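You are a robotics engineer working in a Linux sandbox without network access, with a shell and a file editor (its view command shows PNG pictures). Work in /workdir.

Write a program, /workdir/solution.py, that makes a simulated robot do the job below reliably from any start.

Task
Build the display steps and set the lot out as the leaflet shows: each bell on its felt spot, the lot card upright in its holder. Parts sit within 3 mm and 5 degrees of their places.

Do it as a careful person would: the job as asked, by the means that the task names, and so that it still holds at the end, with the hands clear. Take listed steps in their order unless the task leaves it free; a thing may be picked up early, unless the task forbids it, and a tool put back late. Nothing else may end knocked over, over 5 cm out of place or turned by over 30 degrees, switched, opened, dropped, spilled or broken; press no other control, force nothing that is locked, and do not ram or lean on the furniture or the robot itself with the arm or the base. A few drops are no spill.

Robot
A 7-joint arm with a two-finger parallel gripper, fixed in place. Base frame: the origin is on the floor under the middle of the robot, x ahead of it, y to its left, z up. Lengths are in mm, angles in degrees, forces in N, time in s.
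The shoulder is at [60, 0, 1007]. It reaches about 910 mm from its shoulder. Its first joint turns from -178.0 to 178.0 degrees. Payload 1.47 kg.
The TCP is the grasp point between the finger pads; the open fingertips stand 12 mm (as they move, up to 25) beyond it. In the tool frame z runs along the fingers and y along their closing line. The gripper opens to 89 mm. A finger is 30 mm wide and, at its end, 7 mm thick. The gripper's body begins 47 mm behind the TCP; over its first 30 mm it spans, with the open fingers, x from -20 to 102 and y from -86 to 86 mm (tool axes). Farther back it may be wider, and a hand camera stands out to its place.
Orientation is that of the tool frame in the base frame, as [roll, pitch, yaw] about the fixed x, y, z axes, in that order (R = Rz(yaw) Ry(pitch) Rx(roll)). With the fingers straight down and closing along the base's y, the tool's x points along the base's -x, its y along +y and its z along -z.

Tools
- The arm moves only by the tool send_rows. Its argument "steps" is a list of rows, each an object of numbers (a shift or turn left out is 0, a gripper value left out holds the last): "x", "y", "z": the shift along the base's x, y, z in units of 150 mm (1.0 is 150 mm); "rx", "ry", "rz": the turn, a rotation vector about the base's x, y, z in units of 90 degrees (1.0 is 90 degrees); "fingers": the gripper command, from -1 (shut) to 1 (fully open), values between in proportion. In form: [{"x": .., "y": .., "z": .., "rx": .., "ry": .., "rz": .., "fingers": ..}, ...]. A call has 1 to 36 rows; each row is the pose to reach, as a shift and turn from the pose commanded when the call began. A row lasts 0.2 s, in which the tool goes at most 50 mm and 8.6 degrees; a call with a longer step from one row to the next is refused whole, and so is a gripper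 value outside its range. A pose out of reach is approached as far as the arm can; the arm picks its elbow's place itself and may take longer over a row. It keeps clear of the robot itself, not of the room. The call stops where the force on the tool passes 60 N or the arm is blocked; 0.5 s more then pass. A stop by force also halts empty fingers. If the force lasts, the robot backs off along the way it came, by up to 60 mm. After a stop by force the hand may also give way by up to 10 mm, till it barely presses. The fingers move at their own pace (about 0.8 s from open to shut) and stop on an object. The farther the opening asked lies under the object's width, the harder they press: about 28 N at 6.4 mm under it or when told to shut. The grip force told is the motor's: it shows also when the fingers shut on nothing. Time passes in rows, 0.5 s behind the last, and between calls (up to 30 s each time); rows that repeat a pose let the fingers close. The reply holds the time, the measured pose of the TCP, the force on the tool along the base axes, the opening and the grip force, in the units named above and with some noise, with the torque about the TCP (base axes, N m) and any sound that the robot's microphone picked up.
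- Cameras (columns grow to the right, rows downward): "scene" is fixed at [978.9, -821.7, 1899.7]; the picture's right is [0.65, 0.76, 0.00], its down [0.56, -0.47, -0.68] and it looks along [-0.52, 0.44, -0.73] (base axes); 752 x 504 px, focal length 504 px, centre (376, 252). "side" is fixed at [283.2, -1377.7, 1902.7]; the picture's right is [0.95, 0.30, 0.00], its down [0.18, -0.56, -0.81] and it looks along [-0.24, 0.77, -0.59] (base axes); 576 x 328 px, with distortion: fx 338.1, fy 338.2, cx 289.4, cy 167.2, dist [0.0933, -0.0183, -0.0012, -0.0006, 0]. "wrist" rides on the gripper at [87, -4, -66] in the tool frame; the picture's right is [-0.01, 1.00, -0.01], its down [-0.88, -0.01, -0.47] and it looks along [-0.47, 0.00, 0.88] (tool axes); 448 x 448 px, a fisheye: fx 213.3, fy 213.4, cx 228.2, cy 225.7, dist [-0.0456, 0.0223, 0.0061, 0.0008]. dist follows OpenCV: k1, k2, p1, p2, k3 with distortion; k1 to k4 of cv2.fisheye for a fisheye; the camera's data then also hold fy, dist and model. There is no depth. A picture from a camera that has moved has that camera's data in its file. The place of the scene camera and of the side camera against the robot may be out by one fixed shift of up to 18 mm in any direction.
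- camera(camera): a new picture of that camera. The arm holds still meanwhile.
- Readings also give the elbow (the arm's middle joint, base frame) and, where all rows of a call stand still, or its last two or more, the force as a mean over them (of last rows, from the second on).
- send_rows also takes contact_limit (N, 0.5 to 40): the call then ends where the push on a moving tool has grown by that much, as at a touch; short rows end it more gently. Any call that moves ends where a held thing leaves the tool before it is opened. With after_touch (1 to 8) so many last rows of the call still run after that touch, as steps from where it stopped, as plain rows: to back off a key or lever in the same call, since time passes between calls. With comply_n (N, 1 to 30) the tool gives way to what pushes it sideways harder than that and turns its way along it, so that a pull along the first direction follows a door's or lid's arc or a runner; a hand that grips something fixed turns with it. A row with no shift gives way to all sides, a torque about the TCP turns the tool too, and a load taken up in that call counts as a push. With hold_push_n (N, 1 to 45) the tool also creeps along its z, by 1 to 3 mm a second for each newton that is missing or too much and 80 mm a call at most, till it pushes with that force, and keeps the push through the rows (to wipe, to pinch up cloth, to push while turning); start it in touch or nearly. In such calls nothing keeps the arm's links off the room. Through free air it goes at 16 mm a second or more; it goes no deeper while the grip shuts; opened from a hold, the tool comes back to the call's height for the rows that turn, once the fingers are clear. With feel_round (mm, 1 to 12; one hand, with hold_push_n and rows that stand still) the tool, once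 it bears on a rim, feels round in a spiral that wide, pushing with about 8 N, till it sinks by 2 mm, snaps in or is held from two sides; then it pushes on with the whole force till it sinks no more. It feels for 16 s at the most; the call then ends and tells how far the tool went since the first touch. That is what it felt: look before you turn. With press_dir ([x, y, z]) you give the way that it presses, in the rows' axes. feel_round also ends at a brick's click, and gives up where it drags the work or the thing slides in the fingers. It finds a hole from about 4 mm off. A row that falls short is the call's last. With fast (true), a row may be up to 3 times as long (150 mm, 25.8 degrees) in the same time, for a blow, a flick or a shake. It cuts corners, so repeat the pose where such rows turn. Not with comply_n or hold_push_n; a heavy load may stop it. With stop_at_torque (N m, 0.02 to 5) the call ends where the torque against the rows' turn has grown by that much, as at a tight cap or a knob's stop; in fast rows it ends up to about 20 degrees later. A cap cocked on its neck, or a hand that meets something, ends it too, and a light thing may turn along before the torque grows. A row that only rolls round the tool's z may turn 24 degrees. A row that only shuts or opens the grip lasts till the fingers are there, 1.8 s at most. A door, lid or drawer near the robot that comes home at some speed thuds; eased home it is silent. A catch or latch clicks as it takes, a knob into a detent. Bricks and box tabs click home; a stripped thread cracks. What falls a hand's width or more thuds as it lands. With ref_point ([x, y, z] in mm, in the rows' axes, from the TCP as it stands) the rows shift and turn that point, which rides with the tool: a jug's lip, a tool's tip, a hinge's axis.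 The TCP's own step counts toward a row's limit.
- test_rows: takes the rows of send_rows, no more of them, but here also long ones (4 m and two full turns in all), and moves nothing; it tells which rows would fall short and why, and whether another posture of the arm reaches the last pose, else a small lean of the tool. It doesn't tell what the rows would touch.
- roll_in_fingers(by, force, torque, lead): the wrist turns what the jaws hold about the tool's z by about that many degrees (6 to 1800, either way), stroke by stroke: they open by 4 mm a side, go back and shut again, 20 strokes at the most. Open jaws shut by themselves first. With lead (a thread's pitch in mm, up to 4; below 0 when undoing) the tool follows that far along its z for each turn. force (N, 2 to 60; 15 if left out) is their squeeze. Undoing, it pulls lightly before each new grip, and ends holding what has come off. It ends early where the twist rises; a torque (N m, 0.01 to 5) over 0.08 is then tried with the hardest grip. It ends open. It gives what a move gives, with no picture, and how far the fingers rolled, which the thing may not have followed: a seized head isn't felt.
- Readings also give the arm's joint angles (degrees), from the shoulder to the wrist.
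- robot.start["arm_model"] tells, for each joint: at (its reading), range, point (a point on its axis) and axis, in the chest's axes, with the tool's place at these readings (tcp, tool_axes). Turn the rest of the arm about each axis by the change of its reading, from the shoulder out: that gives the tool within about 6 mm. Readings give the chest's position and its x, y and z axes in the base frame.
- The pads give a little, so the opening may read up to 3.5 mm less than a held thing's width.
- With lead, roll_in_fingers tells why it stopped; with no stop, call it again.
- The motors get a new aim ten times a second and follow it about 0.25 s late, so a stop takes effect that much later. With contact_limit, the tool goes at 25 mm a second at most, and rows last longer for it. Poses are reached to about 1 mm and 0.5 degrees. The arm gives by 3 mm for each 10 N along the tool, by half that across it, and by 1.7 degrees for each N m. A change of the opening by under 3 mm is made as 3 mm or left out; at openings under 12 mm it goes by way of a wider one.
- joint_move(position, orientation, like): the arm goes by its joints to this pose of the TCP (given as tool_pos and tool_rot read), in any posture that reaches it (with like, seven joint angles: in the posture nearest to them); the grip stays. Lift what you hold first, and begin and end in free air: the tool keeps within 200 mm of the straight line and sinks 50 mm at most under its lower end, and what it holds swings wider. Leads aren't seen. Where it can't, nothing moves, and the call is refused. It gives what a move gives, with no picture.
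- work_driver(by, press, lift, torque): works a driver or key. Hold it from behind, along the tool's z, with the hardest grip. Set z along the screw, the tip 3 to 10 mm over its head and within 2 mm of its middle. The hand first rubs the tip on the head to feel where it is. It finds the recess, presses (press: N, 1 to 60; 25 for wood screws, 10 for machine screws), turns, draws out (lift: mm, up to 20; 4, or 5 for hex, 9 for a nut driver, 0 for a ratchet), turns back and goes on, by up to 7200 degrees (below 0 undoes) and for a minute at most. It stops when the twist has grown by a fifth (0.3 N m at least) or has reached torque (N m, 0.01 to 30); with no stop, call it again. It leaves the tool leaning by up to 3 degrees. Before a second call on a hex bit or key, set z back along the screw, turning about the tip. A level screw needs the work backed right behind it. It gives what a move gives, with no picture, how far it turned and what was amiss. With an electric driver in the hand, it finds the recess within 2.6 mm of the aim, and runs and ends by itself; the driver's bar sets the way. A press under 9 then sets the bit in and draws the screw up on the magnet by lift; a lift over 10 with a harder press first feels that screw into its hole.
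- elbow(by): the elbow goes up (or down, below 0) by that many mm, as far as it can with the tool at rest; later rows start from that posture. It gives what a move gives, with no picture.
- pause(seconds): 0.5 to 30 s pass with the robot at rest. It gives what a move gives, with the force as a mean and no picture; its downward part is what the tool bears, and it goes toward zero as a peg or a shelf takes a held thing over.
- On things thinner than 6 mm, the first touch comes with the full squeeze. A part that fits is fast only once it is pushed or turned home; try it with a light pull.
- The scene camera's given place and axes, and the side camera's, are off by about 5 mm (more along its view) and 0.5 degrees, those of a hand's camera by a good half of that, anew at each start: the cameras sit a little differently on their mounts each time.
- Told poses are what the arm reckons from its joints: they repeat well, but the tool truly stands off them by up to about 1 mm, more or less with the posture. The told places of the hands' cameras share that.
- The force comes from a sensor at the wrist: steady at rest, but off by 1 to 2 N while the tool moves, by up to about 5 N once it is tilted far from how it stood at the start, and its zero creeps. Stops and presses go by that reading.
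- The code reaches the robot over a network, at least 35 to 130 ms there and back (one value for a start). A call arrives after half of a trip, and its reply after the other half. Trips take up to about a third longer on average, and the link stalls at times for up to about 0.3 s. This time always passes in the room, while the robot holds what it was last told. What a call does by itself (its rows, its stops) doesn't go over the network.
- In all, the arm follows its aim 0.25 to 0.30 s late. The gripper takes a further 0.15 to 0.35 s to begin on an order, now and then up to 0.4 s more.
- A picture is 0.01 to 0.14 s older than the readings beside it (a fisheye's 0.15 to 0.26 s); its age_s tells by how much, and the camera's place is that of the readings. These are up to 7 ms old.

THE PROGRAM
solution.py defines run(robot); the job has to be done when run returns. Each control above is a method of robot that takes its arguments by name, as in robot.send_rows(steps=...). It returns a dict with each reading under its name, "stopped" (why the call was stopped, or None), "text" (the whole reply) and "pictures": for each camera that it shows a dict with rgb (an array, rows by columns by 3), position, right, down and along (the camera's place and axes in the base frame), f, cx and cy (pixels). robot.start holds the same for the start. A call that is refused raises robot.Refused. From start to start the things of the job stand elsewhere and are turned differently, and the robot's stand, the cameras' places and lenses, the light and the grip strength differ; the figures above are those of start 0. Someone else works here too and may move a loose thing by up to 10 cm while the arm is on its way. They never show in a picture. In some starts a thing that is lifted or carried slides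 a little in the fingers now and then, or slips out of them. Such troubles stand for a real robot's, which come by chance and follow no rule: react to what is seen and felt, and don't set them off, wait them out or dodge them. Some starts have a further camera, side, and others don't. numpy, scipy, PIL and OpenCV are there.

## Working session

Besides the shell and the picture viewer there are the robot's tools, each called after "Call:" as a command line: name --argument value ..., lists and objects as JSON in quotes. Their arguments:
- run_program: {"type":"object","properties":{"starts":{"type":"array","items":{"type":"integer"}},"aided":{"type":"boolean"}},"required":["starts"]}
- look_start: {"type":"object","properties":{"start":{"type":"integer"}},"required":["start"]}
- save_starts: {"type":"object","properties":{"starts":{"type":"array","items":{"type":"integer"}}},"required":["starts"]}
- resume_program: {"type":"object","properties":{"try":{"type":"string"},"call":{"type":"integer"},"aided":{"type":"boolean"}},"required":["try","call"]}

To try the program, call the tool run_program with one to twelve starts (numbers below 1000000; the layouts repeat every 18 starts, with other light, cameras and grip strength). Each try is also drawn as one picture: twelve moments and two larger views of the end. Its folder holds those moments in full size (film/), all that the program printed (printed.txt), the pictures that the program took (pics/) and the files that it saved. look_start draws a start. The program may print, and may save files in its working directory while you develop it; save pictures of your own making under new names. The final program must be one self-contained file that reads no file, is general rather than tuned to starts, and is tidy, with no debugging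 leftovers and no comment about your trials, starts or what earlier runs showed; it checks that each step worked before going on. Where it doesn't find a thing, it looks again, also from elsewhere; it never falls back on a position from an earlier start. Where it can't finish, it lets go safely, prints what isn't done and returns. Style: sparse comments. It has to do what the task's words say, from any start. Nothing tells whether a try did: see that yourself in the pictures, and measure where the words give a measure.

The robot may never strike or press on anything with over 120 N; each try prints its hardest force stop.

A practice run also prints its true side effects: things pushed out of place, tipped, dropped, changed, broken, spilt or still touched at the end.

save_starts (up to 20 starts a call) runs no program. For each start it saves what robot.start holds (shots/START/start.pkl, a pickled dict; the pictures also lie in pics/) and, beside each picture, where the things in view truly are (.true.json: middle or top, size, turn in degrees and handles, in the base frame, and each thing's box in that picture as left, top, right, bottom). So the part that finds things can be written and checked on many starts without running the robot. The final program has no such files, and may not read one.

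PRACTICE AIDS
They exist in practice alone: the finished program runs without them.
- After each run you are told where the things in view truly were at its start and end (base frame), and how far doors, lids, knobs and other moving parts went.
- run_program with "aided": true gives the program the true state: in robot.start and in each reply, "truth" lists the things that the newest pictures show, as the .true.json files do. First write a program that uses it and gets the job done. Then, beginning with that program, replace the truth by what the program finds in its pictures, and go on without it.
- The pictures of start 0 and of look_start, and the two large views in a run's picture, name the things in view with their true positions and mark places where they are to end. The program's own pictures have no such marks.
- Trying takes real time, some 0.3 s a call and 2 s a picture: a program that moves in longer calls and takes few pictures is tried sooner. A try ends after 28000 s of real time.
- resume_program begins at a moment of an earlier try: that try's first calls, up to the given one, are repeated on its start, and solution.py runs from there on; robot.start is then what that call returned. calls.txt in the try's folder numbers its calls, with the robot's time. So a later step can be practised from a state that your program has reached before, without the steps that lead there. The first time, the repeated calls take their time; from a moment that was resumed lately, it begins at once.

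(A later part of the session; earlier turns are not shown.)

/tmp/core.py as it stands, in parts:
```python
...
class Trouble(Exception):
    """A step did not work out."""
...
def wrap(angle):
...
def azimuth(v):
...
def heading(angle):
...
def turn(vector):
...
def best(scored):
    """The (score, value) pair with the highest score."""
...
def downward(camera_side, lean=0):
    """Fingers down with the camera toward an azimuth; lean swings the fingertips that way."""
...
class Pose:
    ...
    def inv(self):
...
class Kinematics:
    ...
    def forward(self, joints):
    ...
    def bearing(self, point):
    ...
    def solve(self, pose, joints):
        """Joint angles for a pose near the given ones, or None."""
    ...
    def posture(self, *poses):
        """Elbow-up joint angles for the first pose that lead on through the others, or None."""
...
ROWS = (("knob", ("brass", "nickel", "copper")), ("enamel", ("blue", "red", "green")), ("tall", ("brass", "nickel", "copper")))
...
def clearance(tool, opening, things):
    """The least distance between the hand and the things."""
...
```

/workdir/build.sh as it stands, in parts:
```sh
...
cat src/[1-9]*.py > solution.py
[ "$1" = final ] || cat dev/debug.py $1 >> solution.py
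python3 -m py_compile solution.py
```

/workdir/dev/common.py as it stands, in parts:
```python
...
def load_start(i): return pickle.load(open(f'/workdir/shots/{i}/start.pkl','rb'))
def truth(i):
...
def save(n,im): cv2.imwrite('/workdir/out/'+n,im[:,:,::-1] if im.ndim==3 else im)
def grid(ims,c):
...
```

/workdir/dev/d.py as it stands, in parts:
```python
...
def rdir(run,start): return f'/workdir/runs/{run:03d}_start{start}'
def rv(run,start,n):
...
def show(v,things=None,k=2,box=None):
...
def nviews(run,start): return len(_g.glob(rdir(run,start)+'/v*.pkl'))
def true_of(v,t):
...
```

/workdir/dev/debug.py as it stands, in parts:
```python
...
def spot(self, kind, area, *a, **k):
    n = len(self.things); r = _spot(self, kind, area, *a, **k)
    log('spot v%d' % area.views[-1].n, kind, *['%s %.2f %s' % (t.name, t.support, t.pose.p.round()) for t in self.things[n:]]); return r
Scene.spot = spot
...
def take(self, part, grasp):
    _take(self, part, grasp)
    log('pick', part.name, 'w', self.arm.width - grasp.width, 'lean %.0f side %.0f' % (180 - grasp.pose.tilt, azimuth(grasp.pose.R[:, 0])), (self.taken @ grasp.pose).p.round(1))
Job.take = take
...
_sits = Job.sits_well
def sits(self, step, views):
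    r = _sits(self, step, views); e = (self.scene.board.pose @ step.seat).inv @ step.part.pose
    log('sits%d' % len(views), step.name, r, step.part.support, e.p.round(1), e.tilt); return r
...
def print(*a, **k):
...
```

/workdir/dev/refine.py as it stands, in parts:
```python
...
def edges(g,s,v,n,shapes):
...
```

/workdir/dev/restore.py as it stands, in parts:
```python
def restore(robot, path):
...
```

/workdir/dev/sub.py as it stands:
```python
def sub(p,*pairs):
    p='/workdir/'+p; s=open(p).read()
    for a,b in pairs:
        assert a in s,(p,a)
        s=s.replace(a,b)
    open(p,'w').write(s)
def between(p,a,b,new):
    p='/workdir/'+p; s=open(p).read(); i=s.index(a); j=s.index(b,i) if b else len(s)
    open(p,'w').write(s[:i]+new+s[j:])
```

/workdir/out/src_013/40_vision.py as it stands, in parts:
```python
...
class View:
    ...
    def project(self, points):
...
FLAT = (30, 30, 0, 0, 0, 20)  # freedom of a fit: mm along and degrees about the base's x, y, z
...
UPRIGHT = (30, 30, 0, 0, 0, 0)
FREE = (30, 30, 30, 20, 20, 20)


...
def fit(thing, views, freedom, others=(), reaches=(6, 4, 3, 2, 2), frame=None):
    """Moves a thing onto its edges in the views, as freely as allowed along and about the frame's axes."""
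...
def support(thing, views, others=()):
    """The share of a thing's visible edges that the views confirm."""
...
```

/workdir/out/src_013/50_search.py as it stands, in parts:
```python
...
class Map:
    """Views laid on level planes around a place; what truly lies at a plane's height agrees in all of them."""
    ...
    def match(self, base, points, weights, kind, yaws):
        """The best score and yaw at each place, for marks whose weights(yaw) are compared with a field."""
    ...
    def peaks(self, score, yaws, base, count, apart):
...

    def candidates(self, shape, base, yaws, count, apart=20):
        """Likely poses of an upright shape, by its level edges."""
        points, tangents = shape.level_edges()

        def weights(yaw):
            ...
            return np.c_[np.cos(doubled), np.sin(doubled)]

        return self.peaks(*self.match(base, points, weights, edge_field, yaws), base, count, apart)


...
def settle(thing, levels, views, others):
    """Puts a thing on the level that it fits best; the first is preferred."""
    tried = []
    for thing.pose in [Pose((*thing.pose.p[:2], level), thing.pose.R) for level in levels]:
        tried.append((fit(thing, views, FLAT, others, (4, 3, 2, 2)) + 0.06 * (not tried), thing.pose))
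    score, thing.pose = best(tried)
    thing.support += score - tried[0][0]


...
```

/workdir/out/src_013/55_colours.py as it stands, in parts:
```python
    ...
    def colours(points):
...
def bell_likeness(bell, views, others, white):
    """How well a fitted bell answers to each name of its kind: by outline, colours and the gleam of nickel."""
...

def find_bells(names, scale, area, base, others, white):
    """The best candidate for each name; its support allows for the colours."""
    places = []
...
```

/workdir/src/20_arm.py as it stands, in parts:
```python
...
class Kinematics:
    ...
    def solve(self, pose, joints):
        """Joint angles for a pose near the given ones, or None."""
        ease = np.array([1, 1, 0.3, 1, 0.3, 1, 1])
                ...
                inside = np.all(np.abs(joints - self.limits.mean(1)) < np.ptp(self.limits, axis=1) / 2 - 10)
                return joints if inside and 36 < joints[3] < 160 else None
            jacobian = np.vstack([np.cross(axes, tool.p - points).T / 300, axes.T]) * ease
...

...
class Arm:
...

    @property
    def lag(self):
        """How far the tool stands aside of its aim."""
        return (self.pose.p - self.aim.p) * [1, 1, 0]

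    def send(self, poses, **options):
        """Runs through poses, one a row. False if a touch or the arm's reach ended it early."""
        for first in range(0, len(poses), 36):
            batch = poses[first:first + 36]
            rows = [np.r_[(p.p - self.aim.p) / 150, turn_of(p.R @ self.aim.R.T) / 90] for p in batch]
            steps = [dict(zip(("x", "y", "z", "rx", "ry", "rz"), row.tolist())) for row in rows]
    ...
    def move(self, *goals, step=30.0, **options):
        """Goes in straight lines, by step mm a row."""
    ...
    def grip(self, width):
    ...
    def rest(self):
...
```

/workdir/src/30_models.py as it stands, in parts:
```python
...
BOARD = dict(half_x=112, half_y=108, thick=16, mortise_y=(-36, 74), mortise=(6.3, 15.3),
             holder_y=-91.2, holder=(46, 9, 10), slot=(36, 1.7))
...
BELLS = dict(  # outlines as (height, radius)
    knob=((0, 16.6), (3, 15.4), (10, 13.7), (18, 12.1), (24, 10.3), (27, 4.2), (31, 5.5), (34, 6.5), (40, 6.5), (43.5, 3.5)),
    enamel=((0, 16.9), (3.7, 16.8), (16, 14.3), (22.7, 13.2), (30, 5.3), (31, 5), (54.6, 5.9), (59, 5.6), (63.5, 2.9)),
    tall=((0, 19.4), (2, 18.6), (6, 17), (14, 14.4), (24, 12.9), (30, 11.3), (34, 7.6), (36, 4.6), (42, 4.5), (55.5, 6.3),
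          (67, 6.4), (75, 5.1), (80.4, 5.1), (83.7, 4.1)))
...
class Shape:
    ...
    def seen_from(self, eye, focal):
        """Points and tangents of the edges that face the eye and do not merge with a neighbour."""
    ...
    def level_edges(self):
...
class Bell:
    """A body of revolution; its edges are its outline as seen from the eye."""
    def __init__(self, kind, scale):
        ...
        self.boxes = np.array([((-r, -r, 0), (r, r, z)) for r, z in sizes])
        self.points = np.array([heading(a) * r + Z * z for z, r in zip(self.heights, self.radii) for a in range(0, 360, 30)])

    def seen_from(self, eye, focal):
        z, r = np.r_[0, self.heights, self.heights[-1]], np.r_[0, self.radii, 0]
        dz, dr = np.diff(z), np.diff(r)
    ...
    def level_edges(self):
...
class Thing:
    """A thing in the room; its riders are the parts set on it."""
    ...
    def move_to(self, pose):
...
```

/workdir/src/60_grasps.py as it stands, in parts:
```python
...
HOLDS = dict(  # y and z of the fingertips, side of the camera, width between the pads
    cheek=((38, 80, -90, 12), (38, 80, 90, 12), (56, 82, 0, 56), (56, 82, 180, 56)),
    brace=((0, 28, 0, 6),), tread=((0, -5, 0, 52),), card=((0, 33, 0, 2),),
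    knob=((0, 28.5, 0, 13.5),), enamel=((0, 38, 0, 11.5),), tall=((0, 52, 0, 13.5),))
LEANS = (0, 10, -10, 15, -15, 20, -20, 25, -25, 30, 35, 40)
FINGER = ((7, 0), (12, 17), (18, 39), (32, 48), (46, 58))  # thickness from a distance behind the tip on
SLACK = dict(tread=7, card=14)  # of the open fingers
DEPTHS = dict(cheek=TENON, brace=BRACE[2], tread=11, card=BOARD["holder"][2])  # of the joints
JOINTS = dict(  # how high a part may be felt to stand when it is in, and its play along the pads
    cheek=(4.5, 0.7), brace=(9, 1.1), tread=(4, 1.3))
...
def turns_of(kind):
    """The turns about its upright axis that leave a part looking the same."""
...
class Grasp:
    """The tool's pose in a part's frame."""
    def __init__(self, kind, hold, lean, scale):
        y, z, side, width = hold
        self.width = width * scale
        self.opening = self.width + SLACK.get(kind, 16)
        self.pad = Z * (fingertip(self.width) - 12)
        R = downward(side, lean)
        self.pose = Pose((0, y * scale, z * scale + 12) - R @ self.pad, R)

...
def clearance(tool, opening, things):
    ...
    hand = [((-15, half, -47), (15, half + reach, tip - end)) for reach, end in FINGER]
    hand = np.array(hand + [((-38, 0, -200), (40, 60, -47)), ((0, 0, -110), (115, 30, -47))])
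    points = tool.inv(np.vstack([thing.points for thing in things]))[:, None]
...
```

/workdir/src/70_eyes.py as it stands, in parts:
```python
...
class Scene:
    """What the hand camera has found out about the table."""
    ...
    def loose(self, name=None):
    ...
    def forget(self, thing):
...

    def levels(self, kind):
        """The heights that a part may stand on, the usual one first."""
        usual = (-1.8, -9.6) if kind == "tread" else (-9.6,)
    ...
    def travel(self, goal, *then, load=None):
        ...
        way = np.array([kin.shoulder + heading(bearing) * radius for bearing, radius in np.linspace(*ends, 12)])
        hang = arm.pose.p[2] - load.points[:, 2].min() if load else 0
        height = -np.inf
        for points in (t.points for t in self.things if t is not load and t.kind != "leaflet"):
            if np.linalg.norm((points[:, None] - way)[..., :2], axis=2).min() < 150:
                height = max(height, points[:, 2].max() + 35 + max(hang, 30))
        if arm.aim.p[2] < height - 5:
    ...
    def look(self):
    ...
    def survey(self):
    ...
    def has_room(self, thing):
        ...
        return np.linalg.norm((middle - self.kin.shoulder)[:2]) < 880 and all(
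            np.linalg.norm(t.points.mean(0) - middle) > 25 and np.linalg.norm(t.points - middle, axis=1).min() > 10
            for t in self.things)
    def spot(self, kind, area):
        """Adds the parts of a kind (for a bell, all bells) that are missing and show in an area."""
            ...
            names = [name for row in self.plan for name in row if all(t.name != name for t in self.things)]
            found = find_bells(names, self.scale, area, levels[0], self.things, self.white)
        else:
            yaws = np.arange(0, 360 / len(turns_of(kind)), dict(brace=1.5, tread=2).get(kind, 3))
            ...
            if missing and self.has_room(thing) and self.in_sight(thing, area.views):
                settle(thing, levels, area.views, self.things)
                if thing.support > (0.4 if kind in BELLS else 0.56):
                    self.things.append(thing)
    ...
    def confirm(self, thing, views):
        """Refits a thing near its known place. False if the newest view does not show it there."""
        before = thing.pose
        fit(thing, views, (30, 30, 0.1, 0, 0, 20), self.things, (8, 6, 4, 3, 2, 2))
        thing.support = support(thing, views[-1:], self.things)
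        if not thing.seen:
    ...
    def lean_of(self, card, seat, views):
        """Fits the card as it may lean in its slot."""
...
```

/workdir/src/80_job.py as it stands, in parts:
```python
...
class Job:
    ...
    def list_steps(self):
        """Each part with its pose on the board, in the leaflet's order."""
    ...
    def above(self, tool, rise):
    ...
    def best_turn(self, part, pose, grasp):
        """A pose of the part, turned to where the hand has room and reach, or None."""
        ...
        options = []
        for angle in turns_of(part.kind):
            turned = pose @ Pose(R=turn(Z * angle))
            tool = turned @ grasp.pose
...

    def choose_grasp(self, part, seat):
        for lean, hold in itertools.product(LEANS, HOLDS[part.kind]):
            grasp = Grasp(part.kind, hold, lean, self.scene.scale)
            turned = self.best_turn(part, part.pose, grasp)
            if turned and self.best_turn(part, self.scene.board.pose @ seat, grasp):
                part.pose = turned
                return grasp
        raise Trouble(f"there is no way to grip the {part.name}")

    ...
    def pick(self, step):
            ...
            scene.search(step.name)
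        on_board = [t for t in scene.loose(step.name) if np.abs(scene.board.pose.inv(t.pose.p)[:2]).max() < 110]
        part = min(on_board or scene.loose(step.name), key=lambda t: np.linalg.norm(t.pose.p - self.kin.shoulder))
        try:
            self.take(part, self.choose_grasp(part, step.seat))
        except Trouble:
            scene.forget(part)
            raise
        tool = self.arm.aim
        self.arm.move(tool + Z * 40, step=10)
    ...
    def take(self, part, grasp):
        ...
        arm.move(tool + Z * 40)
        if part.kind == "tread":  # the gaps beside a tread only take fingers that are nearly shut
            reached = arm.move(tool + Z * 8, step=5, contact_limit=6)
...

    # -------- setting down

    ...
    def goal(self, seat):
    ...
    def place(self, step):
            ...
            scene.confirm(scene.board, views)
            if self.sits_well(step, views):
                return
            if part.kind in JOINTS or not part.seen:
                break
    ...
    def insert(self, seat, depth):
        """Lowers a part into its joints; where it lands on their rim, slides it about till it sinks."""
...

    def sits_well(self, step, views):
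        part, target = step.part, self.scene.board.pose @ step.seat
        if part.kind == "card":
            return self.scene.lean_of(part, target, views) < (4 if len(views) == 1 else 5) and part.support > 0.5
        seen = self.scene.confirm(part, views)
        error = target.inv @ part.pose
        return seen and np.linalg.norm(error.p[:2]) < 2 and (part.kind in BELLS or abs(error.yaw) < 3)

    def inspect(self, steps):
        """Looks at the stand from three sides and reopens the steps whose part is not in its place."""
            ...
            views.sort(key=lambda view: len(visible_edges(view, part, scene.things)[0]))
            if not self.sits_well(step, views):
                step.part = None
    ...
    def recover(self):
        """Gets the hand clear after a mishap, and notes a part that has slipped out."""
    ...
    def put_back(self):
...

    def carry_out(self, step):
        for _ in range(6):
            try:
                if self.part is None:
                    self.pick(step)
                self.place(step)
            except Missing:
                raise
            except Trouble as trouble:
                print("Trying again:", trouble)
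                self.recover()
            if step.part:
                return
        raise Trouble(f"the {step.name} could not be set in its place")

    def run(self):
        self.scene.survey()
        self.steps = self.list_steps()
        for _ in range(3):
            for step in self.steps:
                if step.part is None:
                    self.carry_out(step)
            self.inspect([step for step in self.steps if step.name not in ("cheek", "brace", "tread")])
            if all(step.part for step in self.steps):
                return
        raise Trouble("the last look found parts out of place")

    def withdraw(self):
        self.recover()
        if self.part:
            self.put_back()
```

```bash
cd /workdir/dev && cat > t29.py <<'EOF'
from d import *
kin=Kinematics(load_start(0))
for r in (430,520,620):
  for z in (830,920):
    out=[]
    for side in range(-180,180,15):
        tool=Pose(kin.shoulder*[1,1,0]+heading(20)*r+Z*z,downward(20+side,85))
        j=kin.posture(tool+Z*100,tool+Z*40,tool)
        if j is None: continue
        j=kin.solve(tool,j); _,P,_=kin.forward(j)
        out.append('%d:%d,%d'%(side,P[5][2]-z,P[4][2]-z))
        if side in (0,90) and r==520: print('   ',side,j.round(),P[3:].round().tolist())
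    print(r,z,*out)
for i in range(18):
    try: T=truth(i)
    except Exception: continue
    b=[t for t in T if t['name']=='display board']
    if b: c=np.array(b[0]['centre']); print(i,int(np.linalg.norm((c-kin.shoulder)[:2])),int(wrap(b[0]['yaw']-kin.bearing(c))),end='; ')
EOF
python3 t29.py
```

```text
430 830 -150:86,86 -135:85,85 -120:84,84 -105:85,85 -90:87,87 -75:91,91 -60:94,94 -45:91,91 45:91,91 60:94,94 75:91,91 90:87,87 105:85,85 120:84,84 135:85,85 150:87,87
430 920 -150:84,84 -135:81,81 -120:80,80 -105:81,81 -90:83,83 -75:86,86 -60:88,88 -45:91,91 45:91,91 60:89,89 75:86,86 90:83,83 105:81,81 120:80,80 135:81,81 150:84,84
    90 [ -23.   55.   22.   91.   52.   91. -141.] [[315.0, -87.0, 1133.0], [586.0, -64.0, 911.0], [586.0, -64.0, 911.0], [600.0, 38.0, 843.0]]
520 830 -120:60,60 -105:76,76 -90:80,80 -75:85,85 -60:91,91 -45:92,92 -30:89,89 30:83,83 45:92,92 60:91,91 75:85,85 90:80,80 105:76,76 120:60,60
    90 [ -24.   44.   21.   95.   57.   95. -136.] [[286.0, -77.0, 1185.0], [581.0, -67.0, 996.0], [581.0, -67.0, 996.0], [600.0, 38.0, 933.0]]
520 920 -120:65,65 -105:71,71 -90:75,75 -75:80,80 -60:85,85 -45:89,89 -30:92,92 -15:35,35 15:35,35 30:92,92 45:89,89 60:85,85 75:80,80 90:75,75 105:71,71 120:65,65
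620 830 -90:66,66 -75:75,75 -60:84,84 -45:92,92 -30:92,92 0:-54,-54 30:92,92 45:92,92 60:84,84 75:76,76 90:67,67
620 920 -90:62,62 -75:70,70 -60:79,79 -45:86,86 -30:92,92 -15:90,90 0:-53,-53 15:90,90 30:92,92 45:86,86 60:79,79 75:70,70 90:62,62
0 492 -173; 1 528 -77; 2 518 144; 3 539 -139; 4 450 39; 5 483 92; 6 436 -33; 7 466 2; 8 482 16; 9 486 30; 10 493 -179; 11 514 -66; 12 409 -148; 13 525 -173; 14 516 104; 15 496 58; 16 451 -161; 17 505 124; 
```

```bash
cd /workdir/dev && cat > /tmp/e.py <<'EOF'
import sys; sys.path.insert(0,'/workdir/dev')
from sub import *
sub('src/20_arm.py',
 ("                return joints if inside and 36 < joints[3] < 160 else None",
  "                return joints if inside and 36 < joints[3] < 160 and points[5, 2] > tool.p[2] + 40 else None"),
 ('"""Joint angles for a pose near the given ones, or None."""','"""Joint angles for a pose near the given ones, with the wrist above the tool, or None."""'))
sub('src/30_models.py',('''    @property
    def seen(self):''','''    @property
    def foot(self):
        return min(self.pose.p[2], self.points[:, 2].min())

    @property
    def fallen(self):
        return self.pose.tilt > 45

    @property
    def seen(self):'''),
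 ('''        self.points = np.array([heading(a) * r + Z * z for z, r in zip(self.heights, self.radii) for a in range(0, 360, 30)])
''','''        self.points = np.array([heading(a) * r + Z * z for z, r in zip(self.heights, self.radii) for a in range(0, 360, 30)])
        lying = Pose(R=turn(Y * dict(knob=104, enamel=101, tall=100)[kind]))
        self.lying = lying + (-self.heights[-1] / 3, 0, -lying(self.points)[:, 2].min())
'''))
sub('src/40_vision.py',("FREE = (30, 30, 30, 20, 20, 20)\n",""))
sub('src/50_search.py',
 ('''    def candidates(self, shape, base, yaws, count, apart=20):
        """Likely poses of an upright shape, by its level edges."""
        points, tangents = shape.level_edges()
''','''    def candidates(self, shape, base, yaws, count, apart=20, rest=Pose()):
        """Likely poses of a shape: upright by its level edges, in another rest by its outline from above."""
        points, tangents = shape.seen_from(rest.inv(Z * 300), 200) if rest.tilt > 45 else shape.level_edges()
        points, tangents = rest(points), tangents @ rest.R.T
'''),
 ('''        return self.peaks(*self.match(base, points, weights, edge_field, yaws), base, count, apart)
''','''        scores = self.match(base, points, weights, edge_field, yaws)
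        return [pose @ rest for pose in self.peaks(*scores, base, count, apart)]
'''),
 ("[Pose((*thing.pose.p[:2], level), thing.pose.R) for level in levels]","[thing.pose + Z * (level - thing.foot) for level in levels]"))
between('src/55_colours.py','def find_bells',None,'''def bell_candidates(shape, area, base, others, fallen):
    spots = np.array([heading(a) * r + Z * shape.shoulder for r in (3, 7, 15, 19) for a in range(0, 360, 20)])
    bright = np.where(np.hypot(spots[:, :1], spots[:, 1:2]) < 10, 1, -1)
    poses = area.candidates(shape, base, [0], 16)
    poses += area.peaks(*area.match(base, spots, lambda yaw: bright, shade_field, [0]), base, 8, 20)
    if fallen:
        poses += area.candidates(shape, base, range(0, 360, 10), 24, 10, shape.lying)
    for pose in poses:
        bell = Thing(shape.kind, shape, pose)
        bell.support = fit(bell, area.views, FLAT if bell.fallen else UPRIGHT, others)
        if bell.fallen:
            bell.support = fit(bell, area.views, (30, 30, 1, 1, 1, 20), others, (3, 2, 2))
            bell.pose = Pose(bell.pose.p, turn(Z * azimuth(bell.pose.R[:, 2])) @ turn(Y * bell.pose.tilt))
        yield bell


def name_bells(names, candidates, views, others, white):
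    """The best candidate for each name; its support allows for the colours."""
    places = []
    for bell in candidates:
        place = next((p for p in places if np.linalg.norm(p[0] - bell.pose(Z * 15)) < 25), None)
        if place is None:
            place = (bell.pose(Z * 15), {})
            places.append(place)
        for name, score in bell_likeness(bell, views, others, white).items():
            if name not in place[1] or score > place[1][name].support:
                place[1][name] = Thing(name, bell.shape, bell.pose, score)
    scores = np.array([[found[name].support if name in found else -9 for _, found in places] for name in names])
    rows, columns = linear_sum_assignment(np.maximum(scores, 0), maximize=True)
    return [places[c][1][names[r]] for r, c in zip(rows, columns) if scores[r, c] > 0]


''')
sub('src/60_grasps.py',
 ("SLACK = dict(","SIDEWAYS = 85  # the lean at which a fallen bell is stood up\nSLACK = dict("),
 ("        self.width = width * scale\n","        self.width, self.lean = width * scale, lean\n"),
 ("z * scale + 12) - R","z * scale + (15 if lean > 60 else 12)) - R"),
 ("[((-38, 0, -200), (40, 60, -47)), ((0, 0, -110), (115, 30, -47))])","list(BODY))"),
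 ("SLACK = dict(","BODY = (((-38, 0, -200), (40, 60, -47)), ((0, 0, -110), (110, 30, -52)), ((-55, 0, -300), (55, 60, -150)))\nSLACK = dict("))
sub('src/70_eyes.py',
 ('''        hang = arm.pose.p[2] - load.points[:, 2].min() if load else 0
''','''        hang = arm.pose.p[2] - load.foot if load else 0
        margin, width = (90, 330) if min(arm.aim.tilt, goal.tilt) < 120 else (35, 150)
'''),
 ("axis=2).min() < 150:","axis=2).min() < width:"),("max() + 35 + max(hang, 30)","max() + margin + max(hang, 30)"),
 ("- middle) > 25 and","- middle) > 20 and"),
 ('''            found = find_bells(names, self.scale, area, levels[0], self.things, self.white)
''','''            floors = [(area, levels[0])] + [(Map(area.views, t.pose.p, 130, 1.5), t.points[:, 2].max())
                                            for t in self.board.riders if t.kind == "tread"]
            found = [bell for kind, floor in itertools.product(sorted({name.split()[1] for name in names}), floors)
                     for bell in bell_candidates(Bell(kind, self.scale), *floor, self.things, bool(self.last_seen))]
            found = name_bells(names, filter(self.has_room, found), area.views, self.things, self.white)
'''),
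 ('''                settle(thing, levels, area.views, self.things)
''','''                if not thing.fallen and thing.foot < levels.max():
                    settle(thing, levels[-1:] if self.over_board(thing) else levels[:-1], area.views, self.things)
'''),
 ('''    def levels(self, kind):''','''    def over_board(self, thing):
        return np.abs(self.board.pose.inv(thing.pose.p)[:2]).max() < BOARD["half_y"] * self.scale

    def levels(self, kind):'''),
 ('the usual one first."""','the usual one first and the board\'s last."""'),
 ('''        before = thing.pose
        fit(thing, views, (30, 30, 0.1, 0, 0, 20), self.things, (8, 6, 4, 3, 2, 2))
''','''        before, tried = thing.pose, []
        for reaches in ((3, 2, 2), (8, 6, 4, 3, 2, 2)):
            thing.move_to(before)
            tried.append((fit(thing, views, (30, 30, 0.1, 0, 0, 20), self.things, reaches), thing.pose))
        thing.move_to(best(tried)[1])
'''))
sub('src/50_search.py',('''    tried = []
    for thing.pose in [thing''','''    before, tried = support(thing, views, others), []
    for thing.pose in [thing'''),("(4, 3, 2, 2)) + 0.06 * (not tried), thing.pose))","(4, 3, 2, 2)) - 0.06 * bool(tried), thing.pose))"),("score - tried[0][0]","score - before"))
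sub('src/80_job.py',
 ('''    def choose_grasp(self, part, seat):
        for lean, hold in itertools.product(LEANS, HOLDS[part.kind]):
            grasp = Grasp(part.kind, hold, lean, self.scene.scale)
            turned = self.best_turn(part, part.pose, grasp)
            if turned and self.best_turn(part, self.scene.board.pose @ seat, grasp):
                part.pose = turned
                return grasp
''','''    def choose_grasps(self, part, seat):
        """How to take a part and how to set it down; the two differ only for a fallen bell."""
        leans = part.pose.tilt + np.array([0, -8, 8]) if part.fallen else LEANS
        for lean, hold in itertools.product(leans, HOLDS[part.kind]):
            first, last = (Grasp(part.kind, hold, angle, self.scene.scale) for angle in (lean, min(lean, SIDEWAYS)))
            turned = self.best_turn(part, part.pose, first)
            if turned and self.best_turn(part, self.scene.board.pose @ seat, last):
                part.pose = turned
                return first, last
'''),
 ("        for angle in turns_of(part.kind):\n            turned","        for angle in (0,) if pose.tilt > 45 else turns_of(part.kind):\n            turned"),
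 ('''        on_board = [t for t in scene.loose(step.name) if np.abs(scene.board.pose.inv(t.pose.p)[:2]).max() < 110]
        part = min(on_board or scene.loose(step.name), key=lambda t: np.linalg.norm(t.pose.p - self.kin.shoulder))
        try:
            self.take(part, self.choose_grasp(part, step.seat))
        except Trouble:
            scene.forget(part)
            raise
''','''        part = min(scene.loose(step.name), key=lambda t: (not scene.over_board(t), np.linalg.norm(t.pose.p - self.kin.shoulder)))
        try:
            grasp, self.grasp = self.choose_grasps(part, step.seat)
            self.take(part, grasp)
        except Trouble:
            scene.forget(part)
            raise
        self.part, self.origin = part, part.pose
        self.taken = self.held = self.arm.pose.inv @ part.pose @ Pose(R=turn(Y * (self.grasp.lean - grasp.lean)))
'''))
between('src/80_job.py','''        if part.kind == "tread":  # the gaps''','    # -------- setting down','''        if not arm.move(tool + Z * 8, step=5, contact_limit=6):
            raise Trouble(f"the fingers met something above the {part.name}")
        if part.kind == "tread":  # the gaps beside a tread only take fingers that are nearly shut
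            arm.grip(grasp.width + 1)
        if not arm.move(tool, step=2, contact_limit=6):
            arm.move(Pose(arm.pose.p + Z, tool.R))
        arm.grip(0)
        arm.rest()
        if abs(arm.width - grasp.width) > min(3, 0.6 * grasp.width):
            arm.grip(grasp.opening)
            raise Trouble(f"the fingers missed the {part.name}")
        frame = grasp.frame(arm.pose)
        if part.kind in BELLS:
            part.pose = part.pose + frame.R @ Y * -frame.inv(part.pose.p)[1]
        else:
            fit(part, [scene.look()], (0.5, 1, 0, 0, 0, 0.5), scene.things, frame=frame)

''')
between('src/80_job.py','    def carry_out','    def withdraw','''    def carry_out(self, step):
        for _ in range(6):
            try:
                if self.part is None:
                    self.pick(step)
                self.place(step)
            except Trouble as trouble:
                print(f"Setting the {step.name}: {trouble}.")
                self.recover()
                if isinstance(trouble, Missing):
                    break
            if step.part:
                return
        if self.part:
            self.put_back()

    def run(self):
        self.scene.survey()
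        self.steps = self.list_steps()
        for _ in range(3):
            for step in self.steps:
                if step.part is None:
                    self.carry_out(step)
                if step.part is None and step.name in JOINTS:
                    raise Trouble(f"the {step.name} could not be set in its place")
            self.inspect([step for step in self.steps if step.part and step.name not in ("cheek", "brace")])
            if all(step.part for step in self.steps):
                return
        raise Trouble("not all of the lot could be set out")

''')
sub('src/80_job.py',
 ('''            return self.scene.lean_of(part, target, views) < (4 if len(views) == 1 else 5) and part.support > 0.5
''','''            lean = self.scene.lean_of(part, target, views)
            return part.seen and (lean < 3.5 or not close)
'''),
 ("    def sits_well(self, step, views):\n",'''    def sits_well(self, step, views, close):
        """Whether a part is in its place; a close look from just above it allows a stricter test."""
'''),
 ("np.linalg.norm(error.p[:2]) < 2 and","np.linalg.norm(error.p[:2]) < (1.5 if close else 2.4) and"),
 ("            if self.sits_well(step, views):\n                return\n","            if self.sits_well(step, views, close=True):\n                return\n"),
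 ("if not self.sits_well(step, views):","if not self.sits_well(step, views, close=False):"))
sub('dev/debug.py',("def sits(self, step, views):\n    r = _sits(self, step, views)","def sits(self, step, views, close):\n    r = _sits(self, step, views, close)"),
 (", (self.taken @ grasp.pose).p.round(1))",", (self.arm.pose.inv @ part.pose @ grasp.pose).p.round(1))"),
 ("'%s %.2f %s' % (t.name, t.support, t.pose.p.round())","'%s %.2f %s %d' % (t.name, t.support, t.pose.p.round(), t.pose.tilt)"))
EOF
python3 /tmp/e.py && cat >> d.py <<'EOF'
def scene_of(v,run,st):
    d=pickle.load(open(rdir(run,st)+f'/v{v.n:03d}.pkl','rb')); sc=Scene.__new__(Scene); sc.kin=Kinematics(load_start(0))
    sc.board,sc.things,sc.scale,sc.white,sc.plan,sc.trays,sc.last_seen=v.board,list(v.things),v.s,v.white,d['plan'],d['trays'],{'x':0}
    return sc
EOF
grep -n "c544" -A14 ../runs/013_start14/log.txt | cut -c1-130 | tail -13; cat > t30.py <<'EOF'
from d import *
import sys
ims=[]
for run,st,n in eval(sys.argv[1]):
    V=[rv(run,st,k) for k in range(n-2,n+1)]; sc=scene_of(V[-1],run,st); k=len(sc.things); t0=time.time()
    c=np.mean([x.pose.p for x in V],0)
    sc.spot('tall',Map(V,c+heading(sc.kin.bearing(c))*25,260,1.5)); print(run,st,n,'%.0fs'%(time.time()-t0))
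    for t in sc.things[k:]:
        tr,cc=next((x for x in (true_of(v,t) for v in V) if x[0]),(None,0)); print('  ',t.name,'%.2f'%t.support,'tilt %d'%t.pose.tilt,tr and ((cc-tr['centre']).round(1),tr['tilt']))
        for w in V:
            q=w.project(t.pose(Z*25)).clip(45,400); ims.append(show(w,[t],2,(q[0]//1-45,q[1]//1-40,q[0]//1+45,q[1]//1+40)))
if ims: save('a.png',grid(ims,6))
EOF
```

```text
212- 694.0 c571 spot v127 knob copper knob 0.44 [605.  44. 735.]
213- 703.2 c576   confirm v128 copper knob False 0.46 [0. 0. 0.] 0.00
214- 703.2 c576 PRINT Trying again: the copper knob is not where it was
215- 719.3 c590 spot v131 knob
216- 730.5 c600 spot v134 knob copper knob 0.44 [605.  44. 735.]
217- 740.5 c605   confirm v135 copper knob False 0.46 [0. 0. 0.] 0.00
218- 740.5 c605 PRINT Trying again: the copper knob is not where it was
219- 756.5 c619 spot v138 knob
220- 766.6 c629 spot v141 knob copper knob 0.58 [731. 338. 729.]
221- 766.6 c629 PRINT Trying again: there is no way to grip the copper knob
222- 785.3 c645 spot v144 knob
223- 797.9 c655 spot v147 knob copper knob 0.44 [605.  44. 735.]
224- 807.3 c660   confirm v148 copper knob False 0.43 [0. 0. 0.] 0.00
```

```bash
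cd /workdir/dev && grep "spot" ../runs/013_start14/log.txt | tail -9 | cut -c1-80 | head -3; python3 t30.py "[(13,14,124),(13,14,127),(13,14,131),(13,14,141)]"
```

```text
 730.5 c600 spot v134 knob copper knob 0.44 [605.  44. 735.]
 756.5 c619 spot v138 knob
 766.6 c629 spot v141 knob copper knob 0.58 [731. 338. 729.]
13 14 124 19s
   copper knob 0.84 tilt 103 (array([ 1.3,  1. , -0.4]), 104)
13 14 127 19s
   copper knob 0.85 tilt 103 (array([0.9, 1.1, 0.6]), 104)
13 14 131 19s
   copper knob 0.81 tilt 103 (array([ 1.3,  1.1, -0.2]), 104)
13 14 141 18s
   copper knob 0.86 tilt 103 (array([0.7, 1.2, 0.7]), 104)
```

View /workdir/out/a.png

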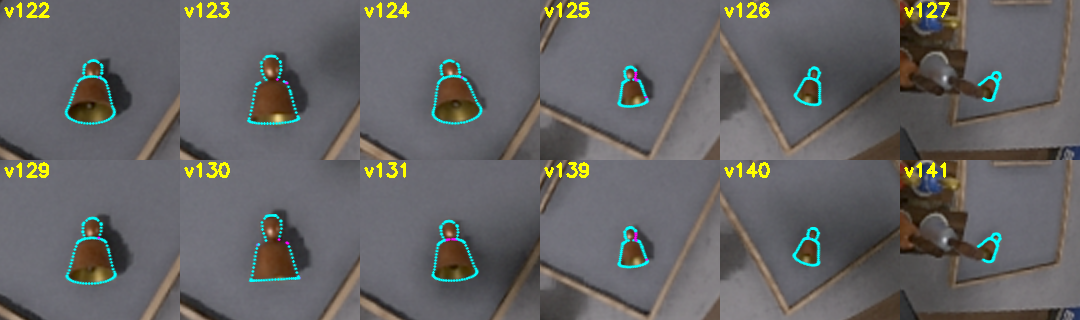

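```bash
cd /workdir/dev && cat > exp4.py <<'EOF'

def run(robot):
    job = restore(robot, '/workdir/runs/013_start14/v122.pkl'); sc, arm = job.scene, job.arm
    sc.last_seen['copper knob'] = arm.pose.p
    for step in job.steps:
        if step.part is None: job.carry_out(step)
    job.inspect([s for s in job.steps[3:] if s.part]); print([s.name for s in job.steps if not s.part])
EOF
cd /workdir && cat src/[1-9]*.py dev/debug.py dev/restore.py dev/exp4.py > solution.py && python3 -m py_compile solution.py
```

```text
(no output)
```

Call:
resume_program --try "013_start14" --call 546 --aided true

```text
start 14: the program ran to its end; ended at 903 s after 172 calls; force stops 0; side effects: none; picture: runs/017_start14/film.png
truly, at the start (base frame, mm): display board middle [483.0, 297.0, 743.0], turned 140.0 degrees; stepped cheek middle [735.0, 132.0, 794.0], turned -121.0 degrees; stepped cheek middle [759.0, 172.0, 794.0], turned -121.0 degrees; slotted brace middle [275.0, 589.0, 760.0], turned 147.0 degrees; display tread middle [172.0, 417.0, 748.0], turned -28.0 degrees; display tread middle [202.0, 485.0, 748.0], turned 147.0 degrees; display tread middle [241.0, 546.0, 748.0], turned 147.0 degrees; brass knob bell middle [732.0, 10.0, 757.0], turned -125.0 degrees; nickel knob bell middle [718.0, -50.0, 757.0], turned -104.0 degrees; copper knob bell middle [562.0, 49.0, 757.0], turned 46.0 degrees; blue enamel bell middle [682.0, -8.0, 767.0], turned 124.0 degrees; red enamel bell middle [645.0, 84.0, 767.0], turned -22.0 degrees; green enamel bell middle [621.0, 16.0, 767.0], turned 164.0 degrees; tall nickel bell middle [775.0, 36.0, 777.0], turned 52.0 degrees; tall copper bell middle [612.0, 126.0, 777.0], turned 128.0 degrees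; tall brass bell middle [695.0, 62.0, 777.0], turned 130.0 degrees
truly, at the end (base frame, mm): display board middle [483.0, 297.0, 743.0], turned 141.0 degrees; stepped cheek middle [533.0, 229.0, 792.0], turned 141.0 degrees; stepped cheek middle [406.0, 332.0, 792.0], turned 141.0 degrees; slotted brace middle [425.0, 226.0, 815.0], turned -39.0 degrees; display tread middle [505.0, 323.0, 777.0], turned 141.0 degrees; display tread middle [470.0, 281.0, 811.0], turned -39.0 degrees; display tread middle [435.0, 239.0, 844.0], turned -39.0 degrees; brass knob bell middle [543.0, 290.0, 803.0], turned -74.0 degrees; nickel knob bell middle [505.0, 323.0, 803.0], turned -54.0 degrees; copper knob bell middle [465.0, 355.0, 803.0], turned -17.0 degrees; blue enamel bell middle [510.0, 249.0, 846.0], turned 174.0 degrees; red enamel bell middle [469.0, 281.0, 846.0], turned 13.0 degrees; green enamel bell middle [430.0, 313.0, 846.0], turned -146.0 degrees; tall nickel bell middle [473.0, 206.0, 889.0], turned 72.0 degrees; tall copper bell middle [435.0, 239.0, 889.0], turned 136.0 degrees; tall brass bell middle [395.0, 271.0, 889.0], turned 120.0 degrees
Setting the card: the part slipped out of the fingers.
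[]
```

```bash
cd /workdir && grep -v "confirm.*board True" runs/017_start14/log.txt | cut -c1-120 | awk '{$1="";print}' | head -60
```

```text
 c17 spot v2 knob copper knob 0.86 [594. 51. 750.] 103
 c23 confirm v3 copper knob True 0.85 [-1.15 -0.07 -0. ] -0.16
 c26 confirm v4 copper knob True 0.79 [-0.03 -0.25 0.01] 0.17
 c29 touch None [0.1 0.1 8.3]
 c32 pick copper knob w -0.46 lean 103 side 180 [-0.4 0.1 9.1]
 c38 held v5 copper knob 0.79 [0. 0. 0.] [ 0. -0. 0.] w 12.70 lag [0.12 0.09]
 c42 held v6 copper knob 0.79 [ 0. 0. -0.] [ 0. -0. -0.] w 12.70 lag [-0.24 0.2 ]
 c44 touch copper knob [ 0.3 -0.1 11.8]
 c48 confirm v7 copper knob True 0.80 [1.14 1.8 0.01] 0.00
 c48 sits1 copper knob False 0.80 [ 0.3 -2.1 0. ] 0.00
 c54 touch None [-0.8 0. 8.1]
 c58 confirm v8 copper knob True 0.82 [-1.37 -1.75 0.01] 0.00
 c58 sits1 copper knob True 0.82 [0.2 0.1 0. ] 0.00
 c72 spot v11 card card 0.88 [324. 435. 736.] 0
 c78 confirm v12 card True 0.87 [-0.42 -0.21 0.01] -0.60
 c81 confirm v13 card True 0.85 [ 0.08 -0.02 0.01] 0.05
 c88 pick card w -0.05 lean 0 side 0 [ 0.1 0.3 -0.2]
 c89 STOPPED stopped in row 4: the held thing left the tool; the commanded pose is now the measured one
 c89 PRINT Setting the card: the part slipped out of the fingers.
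 c108 spot v17 card card 0.82 [324. 436. 736.] 0
 c114 confirm v18 card True 0.94 [ 0.31 -0.17 0. ] -0.58
 c117 confirm v19 card True 0.86 [-0.1 -0.19 0. ] 0.21
 c124 pick card w -0.05 lean 0 side 0 [-0.5 0.2 0.2]
 c130 held v21 card 0.70 [-0. -0.2 -0. ] [-0. -0. 0.1] w 1.90 lag [-0.22 0.15]
 c134 held v22 card 0.78 [-0. -0.2 -0. ] [-0. -0. 0.1] w 1.90 lag [-0.32 -0.15]
 c137 touch card [ 0.1 0.6 16.1]
 c139 touch card [ 0.2 0.2 16.1]
 c141 touch card [-0.1 -0.7 16. ]
 c143 touch card [-0.7 -0.4 14.9]
 c145 touch card [ 0.4 -0.1 6.2]
 c147 touch card [ 6.6 -5.3 -0.5]
 c150 touch card [-0.4 0.3 9.5]
 c156 sits1 card True 0.78 [ 1.2 -0.1 0. ] 1.75
 c172 confirm v25 tread True 0.86 [0.6 0.12 0. ] 0.31
 c172 sits3 tread True 0.86 [-0.4 -0.5 0. ] 0.00
 c172 confirm v26 tread True 0.80 [-0.01 0.35 0.03] -0.07
 c172 sits3 tread True 0.80 [ 0.2 -0.3 0. ] 0.00
 c172 confirm v24 tread True 0.58 [-0.03 0.64 0.09] 0.03
 c172 sits3 tread True 0.58 [ 0.4 -0.5 0.1] 0.00
 c172 confirm v24 nickel tall True 0.58 [-0.99 -0.1 0.07] 0.01
 c172 sits3 nickel tall True 0.58 [0.7 0.7 0.1] 0.00
 c172 confirm v26 copper tall True 0.82 [-0.22 0.28 0.05] 0.01
 c172 sits3 copper tall True 0.82 [ 0.3 -0.1 0.1] 0.00
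 c172 confirm v26 brass tall True 0.68 [-1.17 0.06 -0. ] 0.00
 c172 sits3 brass tall True 0.68 [ 0.9 0.7 -0. ] 0.00
 c172 confirm v25 blue enamel True 0.82 [0.63 0.44 0.02] -0.00
 c172 sits3 blue enamel True 0.82 [-0.2 -0.7 0. ] 0.00
 c172 confirm v24 red enamel True 0.87 [-0.5 0.15 -0. ] 0.00
 c172 sits3 red enamel True 0.87 [ 0.5 0.2 -0. ] 0.00
 c172 confirm v25 green enamel True 0.90 [-0.33 -0.17 -0.02] 0.00
 c172 sits3 green enamel True 0.90 [ 0.1 0.3 -0. ] 0.00
 c172 confirm v25 brass knob True 0.74 [-0.52 -0.18 -0.01] 0.00
 c172 sits3 brass knob True 0.74 [ 0.3 0.5 -0. ] 0.00
 c172 confirm v26 nickel knob True 0.73 [ 0.28 0.1 -0.01] 0.00
 c172 sits3 nickel knob True 0.73 [-0.2 -0.3 -0. ] 0.00
 c172 confirm v26 copper knob True 0.87 [-0.35 0.08 -0.01] 0.00
 c172 sits3 copper knob True 0.87 [ 0.3 0.2 -0. ] 0.00
 c172 sits3 card True 0.73 [ 1. -0.1 0. ] 0.79
 c172 PRINT []
```

View /workdir/runs/017_start14/film.png

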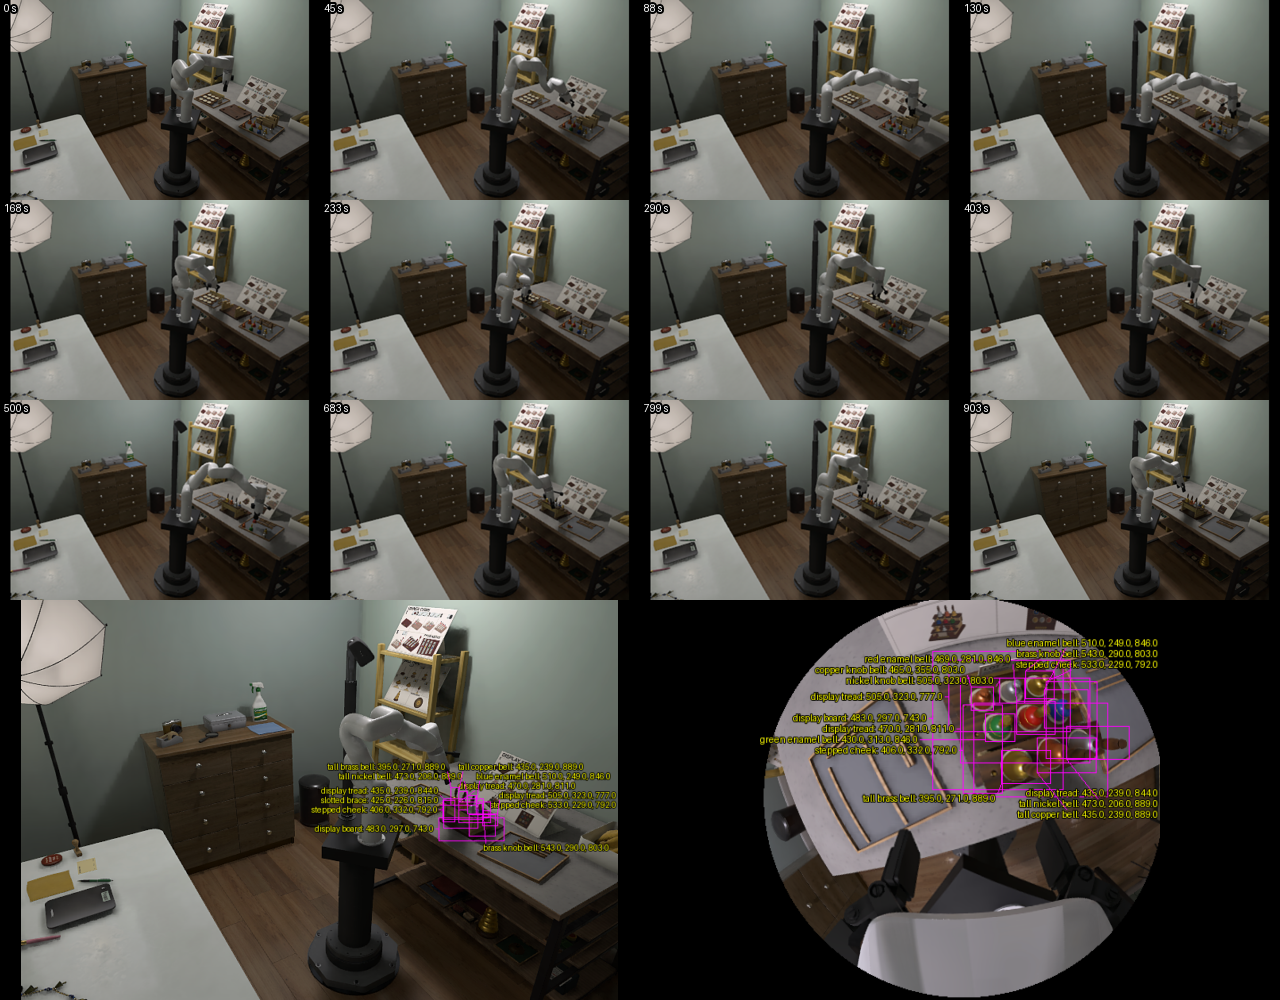

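```bash
cd /workdir/dev && sed -n '44p;45p;49,55p' ../runs/017_start14/replies.txt | sed 's/joint angles[^|]*|//; s/tool_rot[^|]*|//' | cut -c1-330; python3 - <<'EOF'
from d import *
save('a.png',grid([show(rv(17,14,n),k=1) for n in (6,7,8)],3))
for n in (7,8):
    v=rv(17,14,n); print([(t['centre'],t['tilt']) for t in v.truth if 'copper knob' in t['name']])
EOF
```

```text
44 send_rows {'contact_limit': 4} time_s: 741.5 | tool_pos: [463.0, 362.3, 828.2] |  contact_force: [0.3, 0.8, 1.8] | wrist_torque: [0.17, 0.07, -0.1] | grip_width: 12.7 | finger_force: 28.1 |  joints allow a turn about the tool's z of: [50.0, -310.0] | stopped in row 11: the force on the tool changed by as much as was asked; th
45 send_rows {} time_s: 742.7 | tool_pos: [463.0, 362.3, 828.2] |  contact_force: [0.3, 1.1, 1.7] | mean force: [0.21, 1.02, 1.68] | wrist_torque: [0.23, 0.09, -0.1] | grip_width: 29.2 | finger_force: 0.2 |  joints allow a turn about the tool's z of: [50.0, -310.0]
49 send_rows {} time_s: 747.6 | tool_pos: [462.0, 368.8, 865.0] |  contact_force: [0.3, 0.7, 1.5] | wrist_torque: [0.2, 0.08, -0.11] | grip_width: 29.7 | finger_force: 0.0 |  joints allow a turn about the tool's z of: [50.0, -310.0]
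50 send_rows {'contact_limit': 6} time_s: 749.8 | tool_pos: [462.5, 368.4, 825.6] |  contact_force: [0.3, 0.9, 1.5] | wrist_torque: [0.2, 0.07, -0.08] | grip_width: 29.2 | finger_force: 0.0 |  joints allow a turn about the tool's z of: [50.0, -310.0]
51 send_rows {} time_s: 751.2 | tool_pos: [462.4, 368.3, 825.6] |  contact_force: [0.0, 0.9, 1.8] | mean force: [0.21, 0.85, 1.81] | wrist_torque: [0.2, 0.08, -0.04] | grip_width: 13.2 | finger_force: 27.8 |  joints allow a turn about the tool's z of: [50.0, -310.0]
52 send_rows {} time_s: 752.4 | tool_pos: [461.0, 366.6, 830.8] |  contact_force: [0.2, 0.5, 1.0] | wrist_torque: [0.2, 0.06, -0.07] | grip_width: 13.2 | finger_force: 28.2 |  joints allow a turn about the tool's z of: [50.0, -310.0]
53 send_rows {} time_s: 753.4 | tool_pos: [460.8, 366.9, 830.0] |  contact_force: [0.2, 0.8, 1.2] | wrist_torque: [0.21, 0.08, -0.07] | grip_width: 13.2 | finger_force: 27.9 |  joints allow a turn about the tool's z of: [50.0, -310.0]
54 send_rows {'contact_limit': 4} time_s: 755.0 | tool_pos: [460.7, 366.7, 825.5] |  contact_force: [0.1, 0.8, 2.0] | wrist_torque: [0.17, 0.04, -0.06] | grip_width: 13.2 | finger_force: 27.4 |  joints allow a turn about the tool's z of: [50.0, -310.0] | stopped in row 5: the force on the tool changed by as much as was asked; th
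55 send_rows {} time_s: 756.4 | tool_pos: [460.7, 366.7, 825.5] |  contact_force: [0.1, 1.0, 1.7] | mean force: [0.14, 0.98, 1.7] | wrist_torque: [0.22, 0.07, -0.06] | grip_width: 28.9 | finger_force: 0.1 |  joints allow a turn about the tool's z of: [50.0, -310.0]
[([467.0, 356.0, 803.0], 0)]
[([465.0, 355.0, 803.0], 0)]
```

View /workdir/out/a.png

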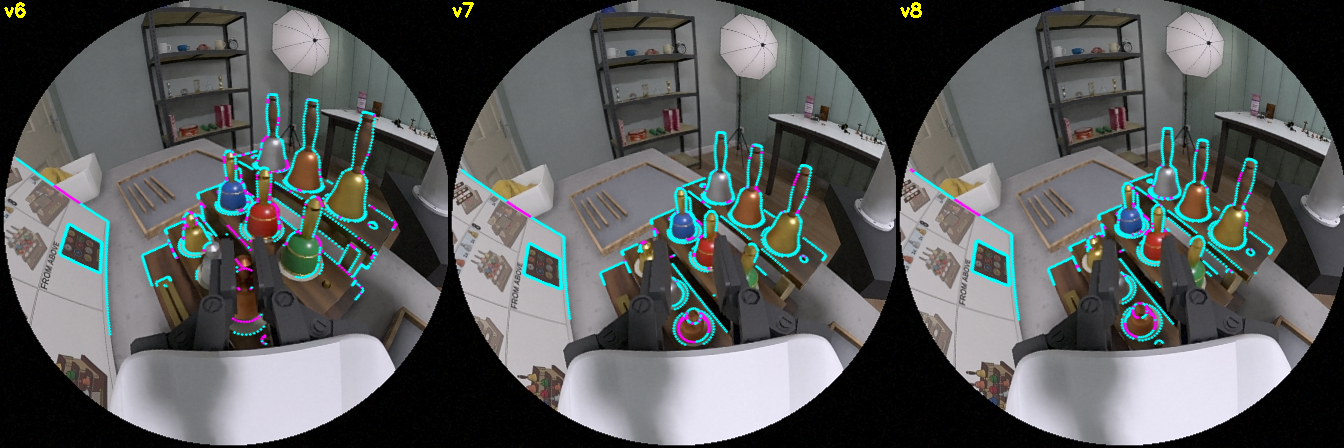

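```bash
cd /workdir/dev && python3 - <<'EOF'
from sub import *
sub('src/80_job.py',("if not arm.move(tool + Z * 8, step=5, contact_limit=6):","if not arm.move(tool + Z * (14 if part.fallen else 8), step=5, contact_limit=6):"))
EOF
cat > t31.py <<'EOF'
from d import *
import re,sys
kin=Kinematics(load_start(0))
for run,st in eval(sys.argv[1]):
    out=[]; done=set()
    for n in range(40,nviews(run,st)):
        d=pickle.load(open(rdir(run,st)+f'/v{n:03d}.pkl','rb'))
        if not d['held']: continue
        name=d['things'][d['held'][0]][0]
        if name in done or name.split()[-1] not in (*BELLS,'card'): continue
        v=rv(run,st,n); job=Job.__new__(Job); sc=job.scene=Scene.__new__(Scene); sc.things,sc.board,sc.scale=v.things,v.board,v.s; job.kin=kin
        sc.plan=[[f'{f} {k}' for f in fs] for k,fs in ROWS]; step=job.list_steps()[6+len(done)]; done.add(name); part=v.part
        if name=='card': continue
        g=Grasp(part.kind,HOLDS[part.kind][0],SIDEWAYS,v.s); t=job.best_turn(part,v.board.pose@step.seat,g)
        out.append('--' if t is None else '%d'%clearance(t@g.pose,g.opening,[x for x in v.things if x is not part]))
    print(st,*out,flush=True)
EOF
python3 t31.py "[(9,k) for k in (0,2,7,8)]+[(8,4),(10,10)]+[(13,k) for k in (1,3,5)]" & python3 t31.py "[(13,k) for k in (6,9,11,12,13,14,15,16,17)]"; wait
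```

```text
0 31 21 19 18 18 18
6 36 19 20 17 17 17 16 14 15
9 42 19 19 17 17 17 7 5 11
2 31 31 20 13 13 18 8 12 12
11 36 21 22 14 14 14 9 9 13
7 34 19 19 17 17 17 16 13 14
12 31 32 29 18 18 18 17 15 15
8 38 21 22 19 19 19 18 17 17
13 30 31 21 19 18 18 17 16 16
4 48 20 20 18 18 18 16 12 12
14 32 25 25 7 7 7 -- --
10 33 26 26 19 19 19 17 16 16
15 37 20 21 13 4 5 5 -- --
1 38 19 20 9 9 13 5 8 8
16 30 25 24 17 17 17 16 15 14
3 30 20 28 17 17 17 16 14 14
17 37 31 33 9 9 13 5 5 5
5 33 26 22 8 8 7 -- -- --
```

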